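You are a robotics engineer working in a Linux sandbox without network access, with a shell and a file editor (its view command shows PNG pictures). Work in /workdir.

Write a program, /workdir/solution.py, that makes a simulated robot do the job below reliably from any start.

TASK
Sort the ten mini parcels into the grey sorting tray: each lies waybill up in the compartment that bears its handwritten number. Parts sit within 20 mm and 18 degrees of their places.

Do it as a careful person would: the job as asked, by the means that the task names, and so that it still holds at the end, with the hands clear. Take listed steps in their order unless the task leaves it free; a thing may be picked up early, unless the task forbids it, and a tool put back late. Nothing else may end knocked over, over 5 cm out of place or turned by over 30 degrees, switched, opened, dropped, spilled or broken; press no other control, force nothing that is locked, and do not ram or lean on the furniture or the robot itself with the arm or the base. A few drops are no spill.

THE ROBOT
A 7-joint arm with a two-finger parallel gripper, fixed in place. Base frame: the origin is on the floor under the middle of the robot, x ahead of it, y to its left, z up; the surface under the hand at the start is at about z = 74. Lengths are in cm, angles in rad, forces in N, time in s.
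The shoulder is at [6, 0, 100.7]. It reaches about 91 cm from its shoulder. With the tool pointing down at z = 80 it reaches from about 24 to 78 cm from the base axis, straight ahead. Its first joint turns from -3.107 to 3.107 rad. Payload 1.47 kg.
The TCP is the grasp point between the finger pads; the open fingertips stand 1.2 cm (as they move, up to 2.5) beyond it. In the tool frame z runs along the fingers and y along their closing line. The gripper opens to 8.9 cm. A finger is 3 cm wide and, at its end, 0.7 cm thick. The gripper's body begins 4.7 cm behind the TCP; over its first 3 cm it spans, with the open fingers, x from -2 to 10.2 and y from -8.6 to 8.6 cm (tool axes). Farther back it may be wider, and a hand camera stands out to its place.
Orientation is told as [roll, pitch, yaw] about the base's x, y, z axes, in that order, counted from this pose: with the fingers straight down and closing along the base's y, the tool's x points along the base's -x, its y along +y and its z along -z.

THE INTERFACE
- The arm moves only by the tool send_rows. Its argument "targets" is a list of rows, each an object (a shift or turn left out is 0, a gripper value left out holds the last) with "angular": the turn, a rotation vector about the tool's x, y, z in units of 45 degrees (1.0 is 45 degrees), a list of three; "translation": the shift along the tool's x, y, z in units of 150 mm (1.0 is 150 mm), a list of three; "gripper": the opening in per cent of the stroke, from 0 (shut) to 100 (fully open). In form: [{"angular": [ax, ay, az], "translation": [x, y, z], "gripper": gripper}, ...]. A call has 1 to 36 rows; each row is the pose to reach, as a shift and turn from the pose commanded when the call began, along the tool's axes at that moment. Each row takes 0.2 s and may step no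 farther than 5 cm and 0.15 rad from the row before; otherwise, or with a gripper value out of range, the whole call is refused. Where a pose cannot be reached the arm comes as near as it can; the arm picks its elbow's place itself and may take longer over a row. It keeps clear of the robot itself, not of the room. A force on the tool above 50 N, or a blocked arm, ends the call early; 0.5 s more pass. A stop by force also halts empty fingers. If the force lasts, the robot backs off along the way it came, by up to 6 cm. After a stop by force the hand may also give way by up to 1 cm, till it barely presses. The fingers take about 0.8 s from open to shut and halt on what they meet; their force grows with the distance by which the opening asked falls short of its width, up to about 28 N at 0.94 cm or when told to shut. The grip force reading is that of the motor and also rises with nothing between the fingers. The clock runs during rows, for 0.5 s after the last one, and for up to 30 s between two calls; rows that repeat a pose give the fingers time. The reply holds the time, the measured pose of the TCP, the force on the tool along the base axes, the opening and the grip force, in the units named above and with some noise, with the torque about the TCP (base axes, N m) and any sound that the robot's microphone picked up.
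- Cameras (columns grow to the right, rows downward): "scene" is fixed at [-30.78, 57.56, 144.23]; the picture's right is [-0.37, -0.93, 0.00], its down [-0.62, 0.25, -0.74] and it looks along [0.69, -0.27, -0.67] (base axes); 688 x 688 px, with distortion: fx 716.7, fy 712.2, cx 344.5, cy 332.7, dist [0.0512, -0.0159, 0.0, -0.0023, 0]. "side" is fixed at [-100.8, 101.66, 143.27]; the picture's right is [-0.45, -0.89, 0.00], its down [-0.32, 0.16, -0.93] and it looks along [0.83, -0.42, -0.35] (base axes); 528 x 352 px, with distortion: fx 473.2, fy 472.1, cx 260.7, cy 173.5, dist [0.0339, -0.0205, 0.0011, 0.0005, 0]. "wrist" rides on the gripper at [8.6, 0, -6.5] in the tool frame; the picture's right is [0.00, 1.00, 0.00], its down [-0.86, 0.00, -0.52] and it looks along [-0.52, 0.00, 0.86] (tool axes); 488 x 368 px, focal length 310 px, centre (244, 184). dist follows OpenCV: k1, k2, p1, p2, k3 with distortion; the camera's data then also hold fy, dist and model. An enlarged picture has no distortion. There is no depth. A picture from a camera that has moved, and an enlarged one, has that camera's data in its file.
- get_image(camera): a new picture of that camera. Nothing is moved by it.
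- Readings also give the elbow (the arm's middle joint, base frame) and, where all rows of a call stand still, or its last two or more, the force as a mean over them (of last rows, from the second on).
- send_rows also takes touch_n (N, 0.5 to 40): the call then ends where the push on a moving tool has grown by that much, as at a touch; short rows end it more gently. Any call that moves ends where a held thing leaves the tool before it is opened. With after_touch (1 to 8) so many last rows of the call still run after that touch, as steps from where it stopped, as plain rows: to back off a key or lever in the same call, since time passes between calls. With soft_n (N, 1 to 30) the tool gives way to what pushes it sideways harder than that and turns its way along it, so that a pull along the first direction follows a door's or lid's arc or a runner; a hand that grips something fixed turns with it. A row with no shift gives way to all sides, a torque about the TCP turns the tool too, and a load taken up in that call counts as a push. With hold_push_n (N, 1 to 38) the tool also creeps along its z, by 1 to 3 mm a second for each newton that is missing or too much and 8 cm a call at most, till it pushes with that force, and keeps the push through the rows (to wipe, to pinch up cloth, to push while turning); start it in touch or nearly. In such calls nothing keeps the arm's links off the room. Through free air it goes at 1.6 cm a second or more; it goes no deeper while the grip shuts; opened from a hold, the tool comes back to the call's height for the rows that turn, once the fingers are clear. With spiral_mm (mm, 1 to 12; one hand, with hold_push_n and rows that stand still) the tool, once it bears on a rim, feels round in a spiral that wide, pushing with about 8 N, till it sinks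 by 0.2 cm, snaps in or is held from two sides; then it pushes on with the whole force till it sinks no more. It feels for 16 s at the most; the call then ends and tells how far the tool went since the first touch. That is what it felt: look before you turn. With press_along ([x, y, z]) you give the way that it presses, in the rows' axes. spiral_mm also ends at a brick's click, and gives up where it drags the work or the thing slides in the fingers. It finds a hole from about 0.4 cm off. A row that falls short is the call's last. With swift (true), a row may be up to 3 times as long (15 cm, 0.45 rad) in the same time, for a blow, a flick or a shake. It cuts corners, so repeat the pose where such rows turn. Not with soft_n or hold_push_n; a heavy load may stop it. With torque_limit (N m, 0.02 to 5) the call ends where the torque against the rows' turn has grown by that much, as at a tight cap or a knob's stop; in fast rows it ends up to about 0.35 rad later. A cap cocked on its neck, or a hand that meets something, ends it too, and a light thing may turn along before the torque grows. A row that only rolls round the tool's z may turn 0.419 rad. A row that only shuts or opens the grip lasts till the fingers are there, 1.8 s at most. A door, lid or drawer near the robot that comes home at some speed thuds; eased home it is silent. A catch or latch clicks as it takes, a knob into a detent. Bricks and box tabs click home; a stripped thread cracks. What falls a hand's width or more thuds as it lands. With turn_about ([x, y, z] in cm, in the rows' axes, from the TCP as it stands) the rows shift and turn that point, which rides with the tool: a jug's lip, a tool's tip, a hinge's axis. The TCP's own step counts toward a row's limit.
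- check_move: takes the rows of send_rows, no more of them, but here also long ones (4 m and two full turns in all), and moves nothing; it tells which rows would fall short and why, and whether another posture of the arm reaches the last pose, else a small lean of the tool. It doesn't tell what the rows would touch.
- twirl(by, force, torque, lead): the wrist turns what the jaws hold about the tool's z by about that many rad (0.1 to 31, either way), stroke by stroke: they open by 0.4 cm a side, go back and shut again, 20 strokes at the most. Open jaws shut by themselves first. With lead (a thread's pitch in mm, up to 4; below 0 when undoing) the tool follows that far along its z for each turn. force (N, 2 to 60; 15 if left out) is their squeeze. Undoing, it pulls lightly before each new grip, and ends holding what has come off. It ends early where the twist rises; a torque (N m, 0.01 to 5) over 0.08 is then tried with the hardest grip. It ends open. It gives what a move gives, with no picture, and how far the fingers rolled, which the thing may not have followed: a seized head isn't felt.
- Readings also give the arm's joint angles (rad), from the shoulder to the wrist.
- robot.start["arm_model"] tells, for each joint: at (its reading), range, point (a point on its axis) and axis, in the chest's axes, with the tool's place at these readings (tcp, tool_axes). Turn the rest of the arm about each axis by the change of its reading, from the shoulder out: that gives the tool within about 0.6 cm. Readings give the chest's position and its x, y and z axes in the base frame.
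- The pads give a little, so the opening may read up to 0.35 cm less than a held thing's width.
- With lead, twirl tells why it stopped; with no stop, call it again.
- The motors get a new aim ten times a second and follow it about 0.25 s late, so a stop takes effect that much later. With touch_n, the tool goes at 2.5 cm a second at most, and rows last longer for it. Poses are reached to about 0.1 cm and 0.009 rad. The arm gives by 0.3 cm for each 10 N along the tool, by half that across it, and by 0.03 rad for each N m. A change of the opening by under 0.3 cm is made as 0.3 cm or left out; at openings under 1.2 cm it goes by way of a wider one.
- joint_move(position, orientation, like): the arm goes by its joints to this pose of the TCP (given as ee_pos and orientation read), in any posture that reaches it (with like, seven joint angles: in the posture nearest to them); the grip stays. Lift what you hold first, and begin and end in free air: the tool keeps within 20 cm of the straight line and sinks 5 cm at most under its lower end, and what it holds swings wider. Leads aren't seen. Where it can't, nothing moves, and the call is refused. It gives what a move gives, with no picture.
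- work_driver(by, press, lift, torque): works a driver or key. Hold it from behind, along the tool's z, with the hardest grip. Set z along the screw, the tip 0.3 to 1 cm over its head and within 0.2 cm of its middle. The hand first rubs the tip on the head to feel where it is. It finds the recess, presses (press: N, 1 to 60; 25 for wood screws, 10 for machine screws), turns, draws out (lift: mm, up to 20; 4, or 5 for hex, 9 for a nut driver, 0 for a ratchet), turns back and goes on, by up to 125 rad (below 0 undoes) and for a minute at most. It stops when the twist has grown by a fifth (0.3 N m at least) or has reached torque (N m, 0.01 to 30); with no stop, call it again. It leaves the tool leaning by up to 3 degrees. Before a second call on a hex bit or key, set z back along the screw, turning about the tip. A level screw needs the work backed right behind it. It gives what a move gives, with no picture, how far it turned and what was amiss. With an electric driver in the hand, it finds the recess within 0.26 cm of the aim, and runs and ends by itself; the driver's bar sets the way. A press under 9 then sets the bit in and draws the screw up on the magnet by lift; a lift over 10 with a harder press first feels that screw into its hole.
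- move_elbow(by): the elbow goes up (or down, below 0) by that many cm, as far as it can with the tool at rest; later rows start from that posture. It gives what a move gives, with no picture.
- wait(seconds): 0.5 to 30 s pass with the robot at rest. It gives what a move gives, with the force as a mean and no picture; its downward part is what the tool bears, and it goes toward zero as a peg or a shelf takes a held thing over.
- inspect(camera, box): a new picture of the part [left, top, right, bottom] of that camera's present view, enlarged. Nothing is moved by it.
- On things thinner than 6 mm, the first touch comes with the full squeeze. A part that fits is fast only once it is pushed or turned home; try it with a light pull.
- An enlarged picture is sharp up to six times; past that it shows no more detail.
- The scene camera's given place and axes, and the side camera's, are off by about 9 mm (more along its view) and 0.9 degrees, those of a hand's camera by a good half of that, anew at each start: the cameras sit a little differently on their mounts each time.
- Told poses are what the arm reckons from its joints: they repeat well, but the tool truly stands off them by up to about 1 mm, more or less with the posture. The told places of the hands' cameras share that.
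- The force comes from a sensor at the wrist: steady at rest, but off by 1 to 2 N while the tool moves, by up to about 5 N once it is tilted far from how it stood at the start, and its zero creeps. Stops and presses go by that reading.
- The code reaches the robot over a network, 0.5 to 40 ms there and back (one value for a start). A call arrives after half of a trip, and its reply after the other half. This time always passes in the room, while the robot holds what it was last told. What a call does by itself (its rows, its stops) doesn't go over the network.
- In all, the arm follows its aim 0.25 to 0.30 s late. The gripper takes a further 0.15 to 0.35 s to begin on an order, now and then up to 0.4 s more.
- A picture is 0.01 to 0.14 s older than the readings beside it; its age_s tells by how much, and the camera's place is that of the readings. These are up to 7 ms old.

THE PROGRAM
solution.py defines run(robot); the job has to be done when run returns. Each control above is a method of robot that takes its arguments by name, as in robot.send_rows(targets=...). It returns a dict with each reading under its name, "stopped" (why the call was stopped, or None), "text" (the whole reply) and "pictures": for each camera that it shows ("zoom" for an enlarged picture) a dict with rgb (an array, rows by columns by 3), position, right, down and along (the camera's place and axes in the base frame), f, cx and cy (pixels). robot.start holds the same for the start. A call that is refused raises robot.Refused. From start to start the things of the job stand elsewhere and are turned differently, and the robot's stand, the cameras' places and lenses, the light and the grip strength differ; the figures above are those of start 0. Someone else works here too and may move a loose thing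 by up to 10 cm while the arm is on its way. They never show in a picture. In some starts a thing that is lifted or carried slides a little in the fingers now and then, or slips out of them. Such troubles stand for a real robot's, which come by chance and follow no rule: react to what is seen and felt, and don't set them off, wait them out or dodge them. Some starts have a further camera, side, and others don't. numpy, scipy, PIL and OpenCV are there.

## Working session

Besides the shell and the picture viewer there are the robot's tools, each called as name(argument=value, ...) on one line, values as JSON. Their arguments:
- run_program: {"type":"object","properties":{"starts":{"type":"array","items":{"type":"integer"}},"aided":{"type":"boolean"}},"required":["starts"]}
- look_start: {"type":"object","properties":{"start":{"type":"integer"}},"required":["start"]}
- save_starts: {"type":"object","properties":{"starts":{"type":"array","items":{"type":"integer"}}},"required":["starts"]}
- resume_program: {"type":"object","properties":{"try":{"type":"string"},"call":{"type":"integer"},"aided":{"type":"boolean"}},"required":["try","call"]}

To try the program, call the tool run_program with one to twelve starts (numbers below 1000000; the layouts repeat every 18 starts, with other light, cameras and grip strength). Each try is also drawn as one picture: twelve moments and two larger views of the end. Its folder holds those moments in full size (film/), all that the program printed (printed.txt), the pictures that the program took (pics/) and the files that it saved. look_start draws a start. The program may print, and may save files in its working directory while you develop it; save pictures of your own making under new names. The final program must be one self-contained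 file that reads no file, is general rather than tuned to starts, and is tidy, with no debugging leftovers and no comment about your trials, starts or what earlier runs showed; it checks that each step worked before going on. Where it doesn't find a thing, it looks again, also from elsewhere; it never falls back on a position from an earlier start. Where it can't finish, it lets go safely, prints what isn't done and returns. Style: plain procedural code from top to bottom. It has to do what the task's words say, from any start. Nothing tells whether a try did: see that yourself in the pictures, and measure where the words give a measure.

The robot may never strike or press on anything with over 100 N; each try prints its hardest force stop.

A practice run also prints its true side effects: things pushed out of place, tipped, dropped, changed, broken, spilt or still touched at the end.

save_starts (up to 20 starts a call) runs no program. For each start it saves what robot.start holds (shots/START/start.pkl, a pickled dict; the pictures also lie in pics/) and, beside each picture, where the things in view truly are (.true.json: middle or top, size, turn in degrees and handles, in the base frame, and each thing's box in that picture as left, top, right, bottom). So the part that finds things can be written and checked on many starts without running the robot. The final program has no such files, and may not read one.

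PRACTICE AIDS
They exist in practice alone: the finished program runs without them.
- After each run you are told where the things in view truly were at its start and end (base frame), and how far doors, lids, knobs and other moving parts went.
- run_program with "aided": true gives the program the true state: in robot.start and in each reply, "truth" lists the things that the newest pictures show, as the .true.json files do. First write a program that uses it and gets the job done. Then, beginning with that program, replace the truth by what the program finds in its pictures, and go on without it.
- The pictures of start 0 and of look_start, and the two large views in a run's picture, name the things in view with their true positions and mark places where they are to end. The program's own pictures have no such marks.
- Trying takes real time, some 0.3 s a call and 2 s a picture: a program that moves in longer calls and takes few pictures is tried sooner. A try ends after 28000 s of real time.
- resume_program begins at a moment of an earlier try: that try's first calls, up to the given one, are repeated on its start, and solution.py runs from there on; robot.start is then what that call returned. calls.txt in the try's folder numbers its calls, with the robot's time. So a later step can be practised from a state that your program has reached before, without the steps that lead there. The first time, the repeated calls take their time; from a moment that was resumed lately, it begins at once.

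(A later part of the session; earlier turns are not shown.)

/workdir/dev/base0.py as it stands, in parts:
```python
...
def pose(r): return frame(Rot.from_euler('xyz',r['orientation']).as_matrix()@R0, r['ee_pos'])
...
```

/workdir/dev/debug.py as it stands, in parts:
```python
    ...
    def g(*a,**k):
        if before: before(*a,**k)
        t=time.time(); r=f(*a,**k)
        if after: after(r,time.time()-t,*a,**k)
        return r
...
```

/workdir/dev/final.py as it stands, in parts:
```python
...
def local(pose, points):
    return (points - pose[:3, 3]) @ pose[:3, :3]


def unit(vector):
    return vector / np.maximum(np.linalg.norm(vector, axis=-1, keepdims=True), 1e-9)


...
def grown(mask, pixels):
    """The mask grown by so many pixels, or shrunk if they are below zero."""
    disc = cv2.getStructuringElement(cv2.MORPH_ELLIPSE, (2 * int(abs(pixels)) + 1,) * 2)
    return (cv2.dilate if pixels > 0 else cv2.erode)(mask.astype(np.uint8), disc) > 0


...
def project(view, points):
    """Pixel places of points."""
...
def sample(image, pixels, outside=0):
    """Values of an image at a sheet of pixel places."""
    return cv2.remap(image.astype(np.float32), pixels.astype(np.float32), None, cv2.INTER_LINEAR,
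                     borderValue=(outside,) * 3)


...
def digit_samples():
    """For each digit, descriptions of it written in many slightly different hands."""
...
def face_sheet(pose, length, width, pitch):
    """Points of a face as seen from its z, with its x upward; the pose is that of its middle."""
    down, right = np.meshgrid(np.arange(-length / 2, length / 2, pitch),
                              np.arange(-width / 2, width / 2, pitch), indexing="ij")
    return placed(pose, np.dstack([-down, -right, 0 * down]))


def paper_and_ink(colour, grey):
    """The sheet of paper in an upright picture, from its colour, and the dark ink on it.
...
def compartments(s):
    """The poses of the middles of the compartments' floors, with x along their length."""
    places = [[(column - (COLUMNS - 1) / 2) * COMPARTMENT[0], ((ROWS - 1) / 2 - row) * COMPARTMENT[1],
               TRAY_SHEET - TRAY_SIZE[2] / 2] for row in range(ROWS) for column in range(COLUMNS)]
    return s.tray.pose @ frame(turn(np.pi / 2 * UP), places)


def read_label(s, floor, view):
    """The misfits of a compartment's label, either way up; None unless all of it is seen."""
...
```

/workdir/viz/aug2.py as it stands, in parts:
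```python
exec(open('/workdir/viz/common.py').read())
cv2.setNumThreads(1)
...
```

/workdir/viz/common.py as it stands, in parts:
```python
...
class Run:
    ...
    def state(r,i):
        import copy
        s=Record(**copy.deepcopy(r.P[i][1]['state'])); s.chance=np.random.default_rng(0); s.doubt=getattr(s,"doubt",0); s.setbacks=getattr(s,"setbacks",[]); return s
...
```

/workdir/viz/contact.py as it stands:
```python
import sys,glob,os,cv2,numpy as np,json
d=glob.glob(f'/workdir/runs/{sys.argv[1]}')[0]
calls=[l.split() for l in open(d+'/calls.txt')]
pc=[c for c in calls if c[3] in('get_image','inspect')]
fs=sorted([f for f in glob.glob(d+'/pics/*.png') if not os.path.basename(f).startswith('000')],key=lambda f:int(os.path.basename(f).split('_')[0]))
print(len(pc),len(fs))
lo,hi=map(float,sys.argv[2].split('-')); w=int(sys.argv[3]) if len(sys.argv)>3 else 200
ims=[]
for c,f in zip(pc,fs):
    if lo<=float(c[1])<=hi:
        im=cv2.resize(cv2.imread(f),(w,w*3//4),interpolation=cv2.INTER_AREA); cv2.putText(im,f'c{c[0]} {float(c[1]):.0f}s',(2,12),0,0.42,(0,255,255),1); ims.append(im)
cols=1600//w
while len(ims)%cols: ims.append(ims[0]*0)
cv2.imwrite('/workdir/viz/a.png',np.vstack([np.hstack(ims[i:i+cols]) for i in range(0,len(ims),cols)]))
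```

```bash
cd /workdir && cat > viz/miss.py <<'EOF'
# pictures round a pick that was given up
import sys,glob,os,cv2,numpy as np,re
rows=[]
for name in sys.argv[1:]:
    d=f'/workdir/runs/{name}'; calls=[l.split() for l in open(d+'/calls.txt')]
    seq=''.join({'joint_move':'j','send_rows':'s','get_image':'g','inspect':'z','wait':'w'}[c[3]] for c in calls)
    pc=[c for c in calls if c[3] in('get_image','inspect')]
    fs=sorted([f for f in glob.glob(d+'/pics/*.png') if not os.path.basename(f).startswith('000')],key=lambda f:int(os.path.basename(f).split('_')[0]))
    for m in re.finditer(r'[gz]sj+g(s{3,5}|ssgsss)j',seq):
        c0=m.start(1); k=[i for i,c in enumerate(pc) if int(c[0])==c0][0]; print(name,c0,m[0],[c[1] for c in calls[c0-2:m.end()]])
        ims=[]
        for i in (k-2,k,k+1,k+2,k+3):
            im=cv2.resize(cv2.imread(fs[i]),(320,240),interpolation=cv2.INTER_AREA); cv2.putText(im,f'{name[-7:]} c{pc[i][0]} {pc[i][1]}s',(2,12),0,0.45,(0,255,255),1); ims.append(im)
        rows.append(np.hstack(ims))
cv2.imwrite('/workdir/viz/a.png',np.vstack(rows))
EOF
python3 viz/miss.py 026_start25 026_start29 026_start33 026_start37 027_start46
```

```text
026_start25 88 zsjgsssssj ['113.4', '113.4', '114.4', '117.3', '118.1', '120.0', '121.0', '123.0']
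026_start29 58 zsjgssgsssj ['60.5', '60.5', '61.5', '64.3', '64.3', '65.1', '66.8', '67.8', '69.8']
026_start33 243 zsjgsssssj ['327.6', '327.6', '328.6', '331.6', '332.3', '334.0', '335.0', '336.5']
026_start37 62 zsjgsssssj ['69.3', '69.4', '70.3', '73.1', '73.8', '75.5', '76.5', '77.8']
027_start46 166 zsjgssgsssj ['233.6', '233.6', '234.6', '237.3', '237.4', '238.2', '239.9', '240.9', '242.1']
```

View /workdir/viz/a.png

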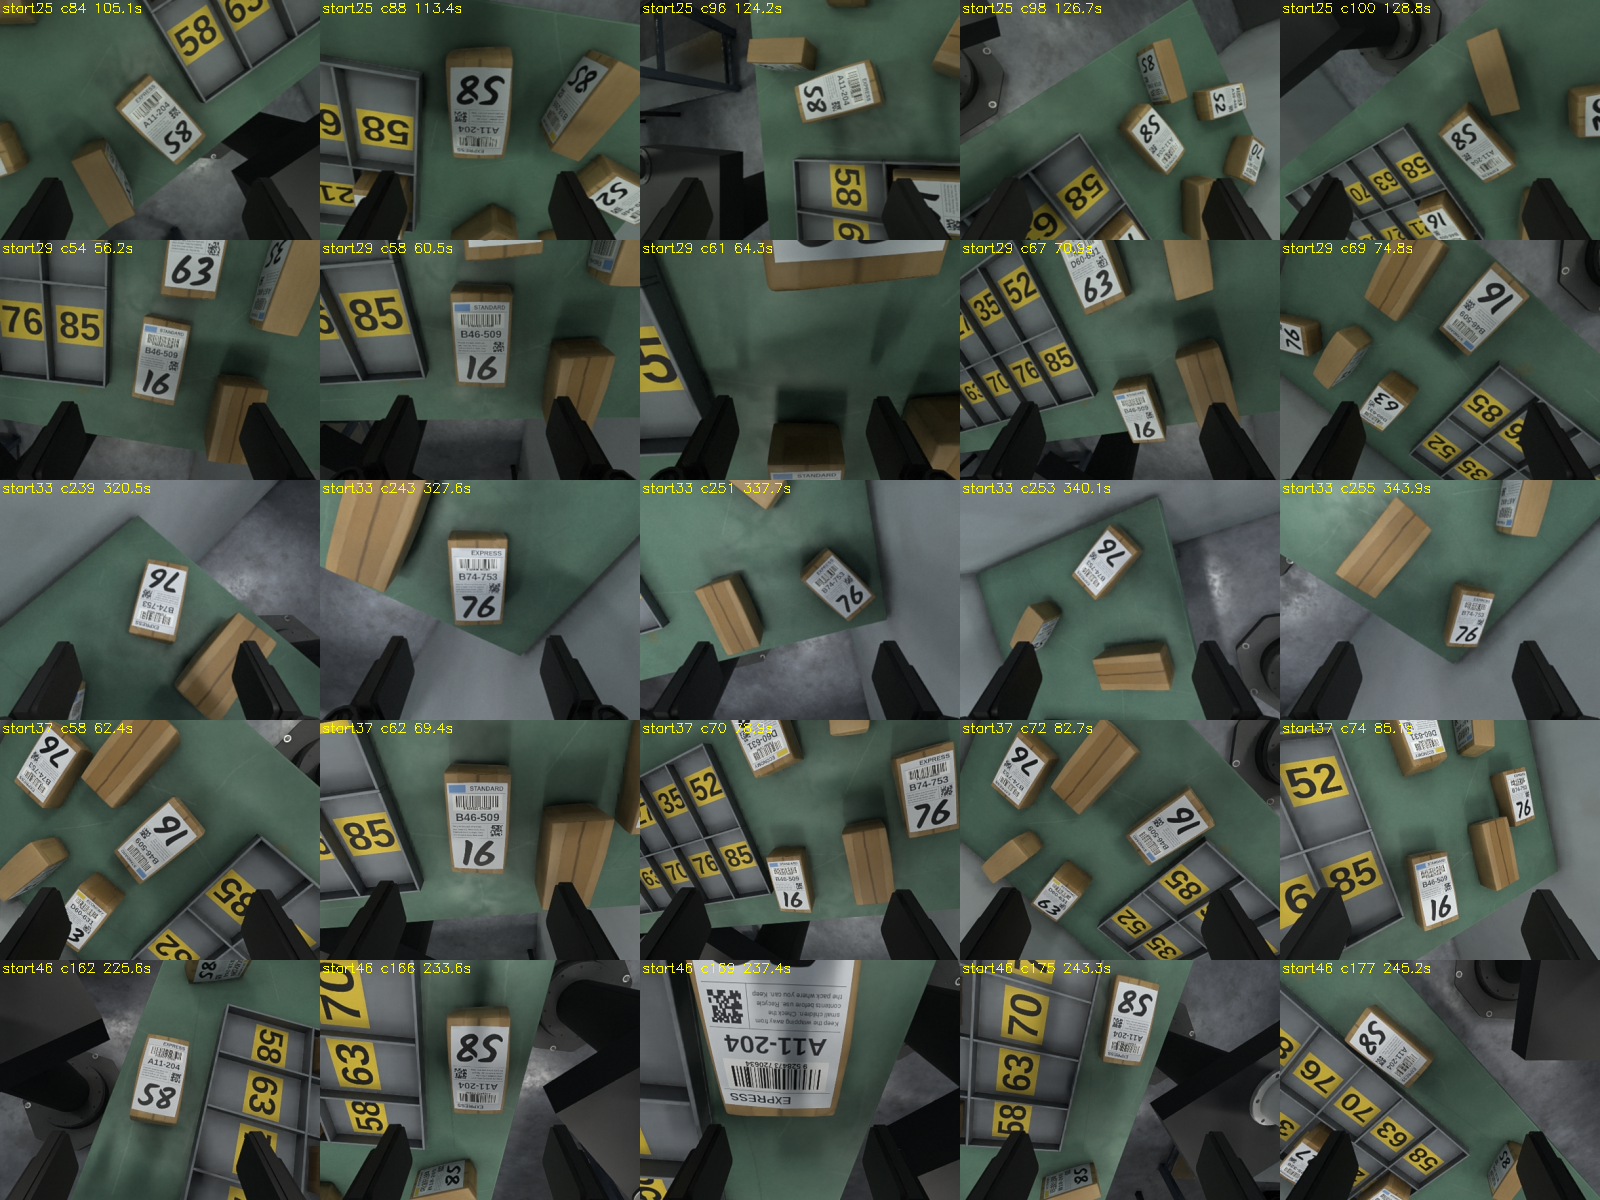

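```bash
cd /workdir && python3 - <<'EOF'
import re
calls=[l.split() for l in open('/workdir/runs/027_start45/calls.txt')]
seq=''.join({'joint_move':'j','send_rows':'s','get_image':'g','inspect':'z','wait':'w'}[c[3]] for c in calls)
for m in re.finditer(r'gssg[sg]+',seq): print(calls[m.start()][:2],m[0],calls[m.end()-1][1])
EOF
```

```text
['62', '71.3'] gssgsssssgsssssg 93.3
['89', '113.3'] gssgssssssssssg 133.3
['115', '151.8'] gssgssssssssssg 171.9
['140', '188.9'] gssgsssssgsssssg 212.5
['166', '228.1'] gssgsssssgsssssg 247.9
['192', '259.8'] gssgsssssgsssssg 283.2
['217', '297.1'] gssgssssssssssg 316.9
['243', '331.2'] gssgsssssssssg 350.1
['267', '361.7'] gssgsssssgsssssg 386.4
['299', '407.3'] gssgssssssgsssssssg 446.6
['330', '461.4'] gssgsssssgsssssg 481.0
['356', '496.4'] gssgsssssss 508.9
['383', '530.4'] gssgsssssgsssssg 550.8
['408', '565.7'] gssgssssssssssg 587.7
['432', '605.0'] gssgssssssssssg 625.5
['457', '641.7'] gssgsssssgsssssg 663.9
['485', '677.8'] gssgsssssgsssssg 702.4
['512', '722.2'] gssgssssssssssg 743.6
['536', '760.1'] gssgssssssssssg 781.4
['563', '798.3'] gssgsssssgsssssg 822.0
```

```bash
cd /workdir && python3 viz/contact.py 027_start45 406-452 400; sed -n 299,318p runs/027_start45/calls.txt | tr '\n' ';'
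```

```text
164 164
299 407.3 s get_image;300 408.3 s send_rows;301 411.3 s send_rows;302 411.3 s get_image;303 412.5 s send_rows;304 413.4 s send_rows;305 414.6 s send_rows;306 415.8 s send_rows;307 417.2 s send_rows;308 424.8 s send_rows;309 424.8 s get_image;310 431.2 s send_rows;311 436.9 s send_rows;312 437.7 s send_rows;313 441.5 s send_rows;314 443.2 s send_rows;315 444.6 s send_rows;316 446.5 s send_rows;317 446.6 s get_image;318 447.6 s joint_move;
```

View /workdir/viz/a.png

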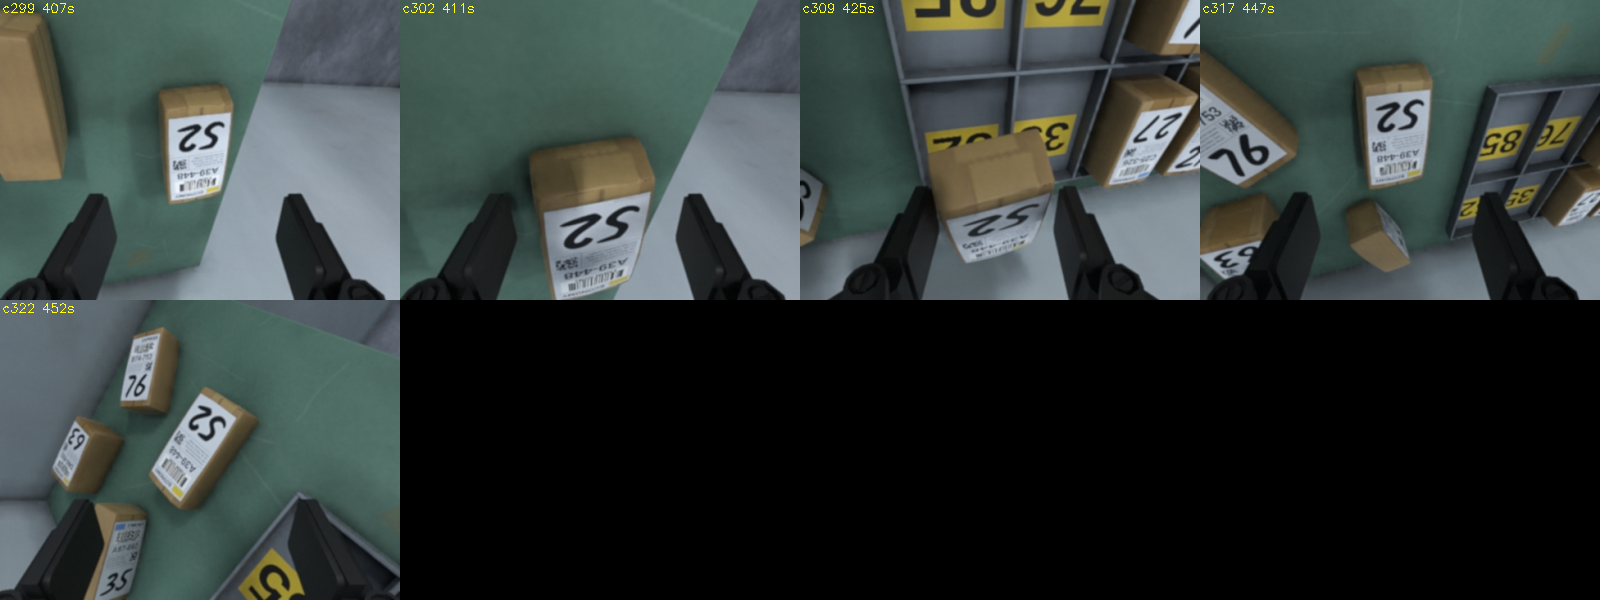

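run_program(starts=[40,128,146,42,43,44,47,48,49,50,51,52])

```text
start 40: the program ran to its end; ended at 799 s after 572 calls; force stops 0; side effects: none; picture: runs/028_start40/film.png
truly, at the start (base frame, cm): 
truly, at the end (base frame, cm): sorting tray middle [44.8, -2.9, 74.9], turned -85.0 degrees; mini parcel middle [37.6, 11.0, 76.4], turned -85.0 degrees; mini parcel middle [40.2, -17.8, 76.2], turned -85.0 degrees; mini parcel middle [50.7, -2.3, 76.7], turned -85.0 degrees; mini parcel middle [38.7, -3.5, 76.5], turned 95.0 degrees; mini parcel middle [52.0, -16.7, 76.1], turned -85.0 degrees; mini parcel middle [49.5, 12.1, 76.3], turned -85.0 degrees; mini parcel middle [50.1, 4.9, 76.6], turned -85.0 degrees; mini parcel middle [38.3, 3.8, 76.8], turned -84.0 degrees; mini parcel middle [51.5, -9.5, 76.4], turned -86.0 degrees; mini parcel middle [39.6, -10.6, 76.1], turned 96.0 degrees
Trying again: a parcel slipped out of the fingers.
Trying again: a parcel slipped out of the fingers.
Trying again: a parcel slipped out of the fingers.
All ten parcels lie waybill up in their compartments.

start 128: the program ran to its end; ended at 885 s after 649 calls; force stops 0; side effects: none; picture: runs/028_start128/film.png
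truly, at the start (base frame, cm): 
truly, at the end (base frame, cm): sorting tray middle [45.4, 9.4, 74.9], turned 3.0 degrees; mini parcel middle [31.7, 2.7, 76.4], turned -177.0 degrees; mini parcel middle [60.0, 4.5, 76.2], turned 4.0 degrees; mini parcel middle [45.0, 15.5, 76.7], turned 3.0 degrees; mini parcel middle [46.1, 3.7, 76.5], turned -175.0 degrees; mini parcel middle [59.3, 16.2, 76.1], turned 5.0 degrees; mini parcel middle [30.7, 14.4, 76.3], turned -177.0 degrees; mini parcel middle [37.9, 14.9, 76.6], turned 3.0 degrees; mini parcel middle [38.9, 3.2, 76.8], turned -176.0 degrees; mini parcel middle [52.2, 15.6, 76.4], turned -178.0 degrees; mini parcel middle [53.1, 4.0, 76.1], turned 3.0 degrees
Trying again: a parcel slipped out of the fingers.
Trying again: a parcel is no longer where it was.
Trying again: a parcel slipped out of the fingers.
Trying again: a parcel slipped out of the fingers.
All ten parcels lie waybill up in their compartments.

start 146: the program ran to its end; ended at 782 s after 552 calls; force stops 0; side effects: none; picture: runs/028_start146/film.png
truly, at the start (base frame, cm): 
truly, at the end (base frame, cm): sorting tray middle [45.4, 9.4, 74.9], turned 3.0 degrees; mini parcel middle [31.8, 2.8, 76.4], turned -177.0 degrees; mini parcel middle [60.1, 4.5, 76.2], turned -177.0 degrees; mini parcel middle [45.1, 15.3, 76.7], turned 4.0 degrees; mini parcel middle [45.8, 3.6, 76.5], turned -176.0 degrees; mini parcel middle [59.4, 16.3, 76.1], turned 3.0 degrees; mini parcel middle [30.7, 14.6, 76.3], turned 2.0 degrees; mini parcel middle [38.0, 14.8, 76.6], turned -177.0 degrees; mini parcel middle [38.6, 3.0, 76.8], turned -176.0 degrees; mini parcel middle [52.3, 15.8, 76.4], turned -179.0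 degrees; mini parcel middle [53.0, 4.1, 76.1], turned 3.0 degrees
Trying again: a parcel has too little room round it.
All ten parcels lie waybill up in their compartments.

start 42: the program ran to its end; ended at 794 s after 545 calls; force stops 0; side effects: none; picture: runs/028_start42/film.png
truly, at the start (base frame, cm): 
truly, at the end (base frame, cm): sorting tray middle [51.4, 3.5, 74.9], turned -83.0 degrees; mini parcel middle [44.0, 17.1, 76.4], turned -84.0 degrees; mini parcel middle [47.2, -11.6, 76.2], turned 97.0 degrees; mini parcel middle [57.2, 4.1, 76.7], turned -84.0 degrees; mini parcel middle [45.6, 2.7, 76.5], turned -84.0 degrees; mini parcel middle [58.7, -10.2, 76.1], turned -84.0 degrees; mini parcel middle [55.5, 18.4, 76.3], turned 96.0 degrees; mini parcel middle [56.3, 11.2, 76.6], turned 95.0 degrees; mini parcel middle [44.9, 9.8, 76.8], turned -83.0 degrees; mini parcel middle [58.0, -3.1, 76.4], turned -85.0 degrees; mini parcel middle [46.3, -4.4, 76.1], turned -83.0 degrees
Trying again: a parcel was not where the fingers went for it.
All ten parcels lie waybill up in their compartments.

start 43: the program ran to its end; ended at 747 s after 544 calls; force stops 0; side effects: none; picture: runs/028_start43/film.png
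truly, at the start (base frame, cm): 
truly, at the end (base frame, cm): sorting tray middle [45.9, 5.4, 74.9], turned -86.0 degrees; mini parcel middle [39.1, 19.3, 76.4], turned -86.0 degrees; mini parcel middle [40.9, -9.3, 76.2], turned 94.0 degrees; mini parcel middle [51.8, 5.7, 76.7], turned 94.0 degrees; mini parcel middle [40.1, 5.0, 76.5], turned -87.0 degrees; mini parcel middle [52.9, -8.6, 76.1], turned 93.0 degrees; mini parcel middle [50.8, 20.1, 76.3], turned -87.0 degrees; mini parcel middle [51.3, 12.9, 76.6], turned 93.0 degrees; mini parcel middle [39.7, 12.1, 76.8], turned 95.0 degrees; mini parcel middle [52.3, -1.3, 76.4], turned 92.0 degrees; mini parcel middle [40.4, -2.2, 76.1], turned 94.0 degrees
All ten parcels lie waybill up in their compartments.

start 44: the program ran to its end; ended at 748 s after 522 calls; force stops 0; side effects: none; picture: runs/028_start44/film.png
truly, at the start (base frame, cm): 
truly, at the end (base frame, cm): sorting tray middle [43.5, -8.2, 74.9], turned -98.0 degrees; mini parcel middle [39.7, 7.0, 76.4], turned -98.0 degrees; mini parcel middle [35.8, -21.6, 76.2], turned 82.0 degrees; mini parcel middle [49.6, -9.0, 76.7], turned -97.0 degrees; mini parcel middle [37.8, -7.4, 76.5], turned -98.0 degrees; mini parcel middle [47.5, -23.2, 76.1], turned 82.0 degrees; mini parcel middle [51.4, 5.4, 76.3], turned -98.0 degrees; mini parcel middle [50.6, -1.8, 76.6], turned 81.0 degrees; mini parcel middle [38.7, -0.2, 76.8], turned 83.0 degrees; mini parcel middle [48.4, -16.1, 76.4], turned -99.0 degrees; mini parcel middle [36.9, -14.5, 76.1], turned -97.0 degrees
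All ten parcels lie waybill up in their compartments.

start 47: the program ran to its end; ended at 790 s after 555 calls; force stops 0; side effects: none; picture: runs/028_start47/film.png
truly, at the start (base frame, cm): 
truly, at the end (base frame, cm): sorting tray middle [37.3, 39.7, 74.9], turned -35.0 degrees; mini parcel middle [22.1, 43.5, 76.4], turned -36.0 degrees; mini parcel middle [45.6, 26.6, 76.2], turned 144.0 degrees; mini parcel middle [40.9, 44.7, 76.7], turned -36.0 degrees; mini parcel middle [33.9, 34.9, 76.5], turned 145.0 degrees; mini parcel middle [52.5, 36.3, 76.1], turned 145.0 degrees; mini parcel middle [29.2, 53.1, 76.3], turned -36.0 degrees; mini parcel middle [35.0, 48.9, 76.6], turned 144.0 degrees; mini parcel middle [28.0, 39.1, 76.8], turned -34.0 degrees; mini parcel middle [46.7, 40.6, 76.4], turned -37.0 degrees; mini parcel middle [39.6, 30.6, 76.1], turned -35.0 degrees
Trying again: a parcel slipped out of the fingers.
All ten parcels lie waybill up in their compartments.

start 48: the program ran to its end; ended at 812 s after 573 calls; force stops 0; side effects: none; picture: runs/028_start48/film.png
truly, at the start (base frame, cm): 
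truly, at the end (base frame, cm): sorting tray middle [47.6, -10.5, 74.9], turned -89.0 degrees; mini parcel middle [41.5, 3.8, 76.4], turned 91.0 degrees; mini parcel middle [41.7, -25.0, 76.2], turned 91.0 degrees; mini parcel middle [53.3, -10.3, 76.7], turned 91.0 degrees; mini parcel middle [41.7, -10.6, 76.5], turned 90.0 degrees; mini parcel middle [53.7, -24.8, 76.1], turned 91.0 degrees; mini parcel middle [53.2, 4.0, 76.3], turned -89.0 degrees; mini parcel middle [53.3, -3.2, 76.6], turned 91.0 degrees; mini parcel middle [41.4, -3.4, 76.8], turned 91.0 degrees; mini parcel middle [53.6, -17.6, 76.4], turned -90.0 degrees; mini parcel middle [41.8, -17.8, 76.1], turned 91.0 degrees
Trying again: a parcel was not where the fingers went for it.
All ten parcels lie waybill up in their compartments.

start 49: the program ran to its end; ended at 801 s after 564 calls; force stops 0; side effects: none; picture: runs/028_start49/film.png
truly, at the start (base frame, cm): 
truly, at the end (base frame, cm): sorting tray middle [47.8, 2.9, 74.9], turned -85.0 degrees; mini parcel middle [40.5, 16.9, 76.4], turned -85.0 degrees; mini parcel middle [43.3, -12.0, 76.2], turned -85.0 degrees; mini parcel middle [53.8, 3.5, 76.7], turned -85.0 degrees; mini parcel middle [41.9, 2.4, 76.5], turned 95.0 degrees; mini parcel middle [54.9, -10.8, 76.1], turned 96.0 degrees; mini parcel middle [52.2, 17.8, 76.3], turned 95.0 degrees; mini parcel middle [52.9, 10.7, 76.6], turned 94.0 degrees; mini parcel middle [41.2, 9.6, 76.8], turned -83.0 degrees; mini parcel middle [54.2, -3.7, 76.4], turned 94.0 degrees; mini parcel middle [42.6, -4.8, 76.1], turned 95.0 degrees
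Trying again: a parcel slipped out of the fingers.
All ten parcels lie waybill up in their compartments.

start 50: the program ran to its end; ended at 841 s after 607 calls; force stops 0; side effects: none; picture: runs/028_start50/film.png
truly, at the start (base frame, cm): sorting tray middle [45.3, 40.6, 74.9], turned -48.0 degrees; mini parcel middle [20.1, 52.6, 76.0], turned 120.0 degrees; mini parcel middle [14.0, 58.4, 76.5], turned 131.0 degrees; mini parcel middle [31.7, 60.0, 76.3], turned -54.0 degrees; mini parcel middle [29.6, 70.2, 76.1], turned 130.0 degrees; mini parcel middle [14.9, 72.5, 75.7], turned -11.0 degrees; mini parcel middle [51.0, 14.6, 75.9], turned -55.0 degrees; mini parcel middle [58.2, 5.9, 76.2], turned 145.0 degrees; mini parcel middle [61.5, 21.7, 76.4], turned 140.0 degrees; mini parcel middle [72.5, 20.3, 76.5], turned 157.0 degrees; mini parcel middle [73.0, 4.2, 75.7], turned -93.0 degrees
truly, at the end (base frame, cm): sorting tray middle [45.3, 40.6, 74.9], turned -48.0 degrees; mini parcel middle [31.1, 47.2, 76.4], turned 133.0 degrees; mini parcel middle [50.7, 26.0, 76.2], turned -48.0 degrees; mini parcel middle [49.5, 44.6, 76.7], turned -47.0 degrees; mini parcel middle [40.8, 36.6, 76.5], turned 132.0 degrees; mini parcel middle [59.4, 33.9, 76.1], turned -48.0 degrees; mini parcel middle [39.9, 55.2, 76.3], turned -49.0 degrees; mini parcel middle [45.0, 50.0, 76.6], turned 132.0 degrees; mini parcel middle [36.0, 41.9, 76.8], turned 133.0 degrees; mini parcel middle [54.4, 39.1, 76.4], turned -48.0 degrees; mini parcel middle [45.8, 31.3, 76.1], turned 133.0 degrees
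Trying again: a parcel was not where the fingers went for it.
Trying again: a parcel slipped out of the fingers.
Trying again: a parcel slipped out of the fingers.
All ten parcels lie waybill up in their compartments.

start 51: the program ran to its end; ended at 777 s after 542 calls; force stops 0; side effects: none; picture: runs/028_start51/film.png
truly, at the start (base frame, cm): 
truly, at the end (base frame, cm): sorting tray middle [42.0, 28.2, 74.9], turned -42.0 degrees; mini parcel middle [27.2, 33.5, 76.4], turned -42.0 degrees; mini parcel middle [48.5, 13.9, 76.2], turned -42.0 degrees; mini parcel middle [46.1, 32.6, 76.7], turned -42.0 degrees; mini parcel middle [38.1, 23.9, 76.5], turned -43.0 degrees; mini parcel middle [56.6, 22.9, 76.1], turned -42.0 degrees; mini parcel middle [35.4, 42.3, 76.3], turned -43.0 degrees; mini parcel middle [40.7, 37.4, 76.6], turned 137.0 degrees; mini parcel middle [32.8, 28.6, 76.8], turned -41.0 degrees; mini parcel middle [51.3, 27.7, 76.4], turned -44.0 degrees; mini parcel middle [43.2, 18.8, 76.1], turned -42.0 degrees
All ten parcels lie waybill up in their compartments.

start 52: the program ran to its end; ended at 786 s after 565 calls; force stops 0; side effects: none; picture: runs/028_start52/film.png
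truly, at the start (base frame, cm): 
truly, at the end (base frame, cm): sorting tray middle [50.3, -9.8, 74.9], turned -89.0 degrees; mini parcel middle [43.9, 4.5, 76.4], turned 91.0 degrees; mini parcel middle [44.5, -24.3, 76.2], turned 92.0 degrees; mini parcel middle [55.9, -9.6, 76.7], turned 91.0 degrees; mini parcel middle [44.4, -9.9, 76.5], turned 91.0 degrees; mini parcel middle [56.3, -24.1, 76.1], turned 91.0 degrees; mini parcel middle [55.6, 4.8, 76.3], turned 91.0 degrees; mini parcel middle [55.9, -2.5, 76.6], turned 91.0 degrees; mini parcel middle [44.2, -2.7, 76.8], turned -89.0 degrees; mini parcel middle [56.2, -16.8, 76.4], turned 90.0 degrees; mini parcel middle [44.5, -17.2, 76.1], turned 91.0 degrees
Trying again: a parcel was not where the fingers went for it.
All ten parcels lie waybill up in their compartments.
```

```bash
cd /workdir && for r in runs/028_start*; do echo == $r; grep -E "LABELS" $r/log.txt | sed 's/.*\] //' | cut -c1-200; grep -E "GONE|PRINT|TROUBLE|stray|SLIDE|STOCK|lowered False|follow stopped|failed|REFUSED|extra" $r/log.txt | cut -c1-130; done; grep -E "calibrate|bearings|placed #(58|70|63)|hold shift" runs/028_start146/log.txt | cut -c1-220 | head -14; grep -A10 INSPECT runs/028_start146/log.txt; grep -h bearings runs/*start{128,92,74,56,38,20}/log.txt | cut -c1-140
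```

```text
== runs/028_start128
- - - 16:3 16:3 - 16:3 21:4 21:4 - - - - - - - 21:4 - - - 27:4 - - 27:4 27:4 35:5 - - - 35:5 - - 35:5 - - 52:5 - 52:5 - - - - - 52:5 - - 58:5 58:4 58:4 63:4 63:4 63:4 - - 70:5 70:5 - - 70:5 76:3 - - -
[  126 c98]   follow stopped stopped in row 3: the held thing left the tool; the commanded pose is now the measured one {'step': 1
[  126 c98] TROUBLE a parcel slipped out of the fingers
[  259 c182] TROUBLE a parcel is no longer where it was
[  580 c388]   follow stopped stopped in row 6: the held thing left the tool; the commanded pose is now the measured one {'step': 
[  581 c389] TROUBLE a parcel slipped out of the fingers
[  876 c578]   follow stopped stopped in row 4: the held thing left the tool; the commanded pose is now the measured one {'step': 
[  877 c579] TROUBLE a parcel slipped out of the fingers
== runs/028_start146
- 16:3 - 16:4 - 16:4 21:4 21:4 - - - - - - - 21:4 - - - - 27:4 - 27:4 27:4 35:5 - - - 35:5 - - - 35:5 - - - 52:5 52:4 - - - - - 52:4 - 58:4 58:5 - 58:4 63:5 63:5 63:4 - - 70:5 - 70:4 - 70:5 76:3 - - 7
[  526 c335] TROUBLE a parcel has too little room round it
== runs/028_start40
85:4 85:5 - - - - - - - - - - - - - - 76:3 76:4 76:4 70:6 70:5 70:6 63:4 63:4 63:4 58:5 58:5 58:5 52:5 52:4 52:5 35:5 35:5 35:4 27:5 27:5 27:5 21:4 21:4 21:4 16:3 - 16:3 16:3
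[  146 c109]   follow stopped stopped in row 1: the held thing left the tool; the commanded pose is now the measured one {'step': 
[  147 c110] TROUBLE a parcel slipped out of the fingers
[  159 c118]   stray #? tb(-0.8,-7.3) z2.41 up[ 0.   -0.03  1.  ] size[8.7  5.12 4.13] [0.04 6.09 1.46]
[  738 c471]   follow stopped stopped in row 7: the held thing left the tool; the commanded pose is now the measured one {'step': 
[  740 c472] TROUBLE a parcel slipped out of the fingers
[  749 c480]   stray #? tb(6.8,4.6) z2.35 up[-0.05 -0.04  1.  ] size[10.03  4.93  3.93] [-7.28 -5.97  1.4 ]
[  824 c530]   follow stopped stopped in row 14: the held thing left the tool; the commanded pose is now the measured one {'step':
[  825 c531] TROUBLE a parcel slipped out of the fingers
== runs/028_start42
85:4 85:4 85:5 76:4 76:3 76:3 70:5 70:5 70:5 63:4 63:4 63:4 - 58:5 58:9 58:4 - 52:4 52:12 52:4 35:5 85:11 35:5 27:4 27:4 - 27:4 21:4 21:12 21:4 16:3 - 26:18 16:3
[   65 c52]   stray #? tb(33.8,3.7) z2.80 up[ 0.04  1.   -0.02] size[9.85 4.8  3.83] [-35.24   1.98   1.85]
[   91 c69]   follow stopped stopped in row 11: the force on the tool changed by as much as was asked; the commanded pose now lies
[   93 c71] TROUBLE a parcel was not where the fingers went for it
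[  159 c113]   GONE None [ 57.75 -39.08  75.92]
== runs/028_start43
85:5 85:5 85:4 76:3 76:3 76:3 70:5 70:4 70:4 63:5 63:4 63:4 58:4 58:4 58:4 52:4 52:4 52:4 35:5 35:5 35:5 27:3 27:4 27:3 21:3 21:4 21:4 16:3 - 16:3 16:3
== runs/028_start44
85:4 85:4 85:4 76:4 76:3 76:4 70:5 70:5 70:5 63:4 63:4 63:4 58:5 - 58:5 58:4 52:5 52:5 52:5 35:5 35:5 35:5 27:4 27:4 27:4 21:4 21:4 21:4 16:3 - 16:3 16:3
== runs/028_start47
85:4 85:4 85:4 76:4 76:4 76:4 70:5 70:5 70:6 63:4 63:4 63:4 58:5 58:4 - 58:4 52:4 52:4 52:4 35:4 35:4 35:4 27:4 27:5 27:4 21:4 21:4 21:4 16:3 16:3 - 16:3
[  124 c98]   follow stopped stopped in row 6: the held thing left the tool; the commanded pose is now the measured one {'step': 2
[  125 c99] TROUBLE a parcel slipped out of the fingers
== runs/028_start48
85:4 - 85:4 - 85:4 76:3 - 76:3 - 76:3 70:5 70:5 70:4 63:4 63:4 63:4 58:5 - 58:5 58:4 52:4 - 52:5 52:4 35:4 35:4 35:5 27:5 27:5 27:4 21:4 21:4 21:4 16:3 - 16:3 16:3
[  363 c240]   GONE 1 [ 39.41 -37.37  75.73]
[  365 c242] TROUBLE a parcel was not where the fingers went for it
== runs/028_start49
85:4 85:5 85:4 76:4 76:3 76:3 70:5 70:5 70:4 63:4 63:4 63:4 58:4 58:4 58:4 52:4 52:5 52:4 - 35:5 35:4 35:5 27:4 27:4 27:4 21:4 21:4 21:5 16:4 16:3 16:3
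[  449 c291]   follow stopped stopped in row 3: the held thing left the tool; the commanded pose is now the measured one {'step': 
[  454 c293] TROUBLE a parcel slipped out of the fingers
== runs/028_start50
85:4 85:4 - 85:4 76:4 - 76:3 - 76:3 70:5 70:5 70:5 63:5 - 63:4 63:4 58:4 58:4 58:4 52:4 52:4 52:4 35:5 35:5 35:5 27:4 27:4 - 27:5 21:3 21:4 21:4 16:4 16:3 16:3
[  124 c98]   follow stopped stopped in row 12: the force on the tool changed by as much as was asked; the commanded pose now lies
[  127 c100] TROUBLE a parcel was not where the fingers went for it
[  298 c206]   follow stopped stopped in row 3: the held thing left the tool; the commanded pose is now the measured one {'step': 
[  299 c207] TROUBLE a parcel slipped out of the fingers
[  580 c386]   follow stopped stopped in row 9: the held thing left the tool; the commanded pose is now the measured one {'step': 
[  581 c387] TROUBLE a parcel slipped out of the fingers
== runs/028_start51
85:4 - 85:4 85:4 76:3 - 76:3 76:3 70:5 70:5 70:5 63:4 63:4 63:4 58:4 58:5 58:4 52:4 - 52:4 52:5 35:5 35:5 35:5 27:4 27:3 27:3 21:4 21:4 21:4 16:3 16:3 - 16:3
== runs/028_start52
85:5 85:4 - 85:5 76:4 76:4 76:4 70:5 70:6 70:5 63:4 63:4 63:4 58:5 - 58:4 58:4 52:4 52:4 - 52:5 35:4 35:6 35:5 27:4 27:5 - 27:5 21:4 21:4 21:4 16:3 - 16:3 16:3
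[  612 c386]   GONE None [35.45 23.6  76.47]
[  614 c388] TROUBLE a parcel was not where the fingers went for it
[   60 c54] calibrate True 669 0.73 [45.35  9.54 75.08]
[   61 c54] calibrate True 2305 0.99 [45.42  9.49 74.92]
[   70 c60] bearings corr [ 0.13 -0.19  0.36] [ 0.09 -0.57 -0.34] floor 73.97 table [44.95  1.55] [101.98  39.94   2.4 ] tray [45.42  9.49 74.92] [-7.89  1.02  2.15] [16, 21, 27, 35, 52, 58, 63, 70, 76, 85]
[  193 c130]   hold shift [-0.23 -0.    0.02] turn [ 0.1 -1.   0.5] gap 5.27
[  233 c155]   hold shift [ 0.04 -0.    0.06] turn [0.1 0.  0.1] gap 5.48
[  246 c161] placed #58 tb(-2.2,-12.9) z2.24 up[0.   0.01 1.  ] size[10.18  5.44  3.88] sorted True [ 0.08 -0.51  1.94]
[  367 c232]   hold shift [-0.1 -0.   0. ] turn [ 0.1 -0.6 -0.3] gap 5.21
[  408 c258]   hold shift [-0.13 -0.01  0.07] turn [ 0.6 -0.8  0.6] gap 5.08
[  420 c264] placed #70 tb(-2.0,1.0) z2.39 up[-0.03 -0.03  1.  ] size[8.64 5.1  4.18] sorted True [ 0.07 -0.06  2.09]
[  454 c284]   hold shift [-0.12 -0.    0.12] turn [ 0.1 -0.9  0.8] gap 5.48
[  467 c290] placed #63 tb(-2.1,-6.3) z2.66 up[0.05 0.   1.  ] size[8.93 5.61 4.71] sorted True [0.05 0.   2.36]
[  508 c321]   hold shift [ 0.06 -0.01  0.01] turn [-0.3 -0.1 -0.8] gap 5.48
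[  631 c401]   hold shift [-0.15 -0.    0.11] turn [ 0.1 -0.8 -0. ] gap 4.87
[  674 c428]   hold shift [-0.07 -0.    0.07] turn [ 0.3 -0.2  0.1] gap 5.27
[  869 c551] INSPECT None
[  869 c551]     #16 tb(-13.9,-13.5) z2.31 up[0.01 0.04 1.  ] size[9.94 5.57 3.64] [-0.08  0.15  2.01]
[  869 c551]     #58 tb(-2.2,-13.1) z2.42 up[0.01 0.06 1.  ] size[10.18  5.44  3.88] [ 0.09 -0.36  2.12]
[  869 c551]     #63 tb(-1.9,-6.2) z2.70 up[ 0.01 -0.03  1.  ] size[8.93 5.61 4.71] [-0.14 -0.06  2.4 ]
[  869 c551]     #21 tb(-13.7,-6.1) z2.51 up[0.01 0.02 1.  ] size[10.43  5.23  4.25] [-0.28 -0.05  2.21]
[  869 c551]     #27 tb(-13.7,1.0) z2.58 up[-0.03 -0.01  1.  ] size[9.71 5.32 4.49] [-0.18  0.04  2.28]
[  869 c551]     #70 tb(-2.0,1.0) z2.47 up[-0.01 -0.03  1.  ] size[8.64 5.1  4.18] [ 0.03 -0.03  2.17]
[  869 c551]     #52 tb(-13.8,15.4) z1.91 up[-0.01  0.04  1.  ] size[10.71  5.74  3.25] [0.12 0.12 1.61]
[  869 c551]     #76 tb(-2.0,8.2) z2.29 up[-0.   -0.1   0.99] size[9.31 5.42 3.43] [ 0.18 -0.1   1.99]
[  869 c551]     #35 tb(-13.7,8.3) z2.33 up[ 0.01 -0.05  1.  ] size[10.01  4.94  3.98] [-0.07 -0.04  2.03]
[  869 c551]     #85 tb(-1.9,15.4) z2.02 up[ 0.01 -0.03  1.  ] size[9.02 4.97 3.54] [ 0.16 -0.05  1.72]
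[   63 c56] bearings corr [-0.26 -0.12  0.34] [-0.35 -0.   -0.26] floor 74.09 table [44.96  1.49] [101.83  39.9    2.4 ] tray [45.43  9.43 7
[   53 c54] bearings corr [-0.04  0.12 -0.36] [ 0.11 -0.07 -0.08] floor 74.09 table [44.93  1.58] [101.85  39.91   2.4 ] tray [45.38  9.52 7
[   51 c52] bearings corr [-0.01 -0.    1.35] [ 0.5  -0.28  0.26] floor 74.14 table [44.93  1.5 ] [101.81  39.9    2.4 ] tray [45.39  9.45 7
[   48 c52] bearings corr [-0.1   0.02  1.34] [ 0.1  -0.2   0.11] floor 74.08 table [44.86  1.45] [101.79  39.9    2.4 ] tray [45.35  9.39 7
[   50 c52] bearings corr [-0.22 -0.24  0.57] [ 0.31  0.55 -0.43] floor 74.08 table [44.92  1.5 ] [101.73  39.86   2.4 ] tray [45.39  9.43 7
[   46 c50] bearings corr [-0.22 -0.27 -0.69] [0.49 0.14 0.78] floor 74.2 table [44.86  1.44] [101.65  39.94   2.4 ] tray [45.37  9.17 75.15
```

```bash
cd /workdir && cat > viz/lab4.py <<'EOF'
exec(open('/workdir/viz/common.py').read())
r=Run(sys.argv[1]); n=[i for i,(p,m) in enumerate(r.P) if m['state']['numbers'] is None][-1]
s=r.state(n); s.digits=digit_samples(); views=[r.view(i,s) for i in range(3,n+1)]; print(s.cast)
cols=[]
for floor in compartments(s):
    col=[]
    for k,view in sorted(enumerate(views), key=lambda kv: abs(unit(local(floor, kv[1].pose[:3, 3]))[1])):
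        pixels = project(view, face_sheet(floor, 8, 6.6, 0.05)); q=read_label(s,floor,view)
        if len(col) < 6 and q:
            yellow = grown(grown(sample(view.yellow, pixels) > 0.5, 6), -6)
            paper, ink = paper_and_ink(yellow, sample(view.rgb[..., 1], pixels))
            im=sample(view.rgb,pixels)[...,::-1].astype('u1').copy(); m=np.dstack([paper*100+ink*155]*3).astype('u1')
            cv2.putText(m,f'v{k} {paper.sum()*.0025/5.6/4.4:.2f} {np.min(q,0).argmin()}:{np.min(q):.2f}',(0,12),0,0.42,(0,255,255),1)
            col+=[im,m]
    while len(col)<6: col.append(np.zeros((160,132,3),'u1'))
    cols.append(np.vstack(col))
cv2.imwrite('/workdir/viz/a.png',np.hstack(cols))
EOF
python3 viz/lab4.py 028_start42
```

```text
[-0.02  0.    4.46]
```

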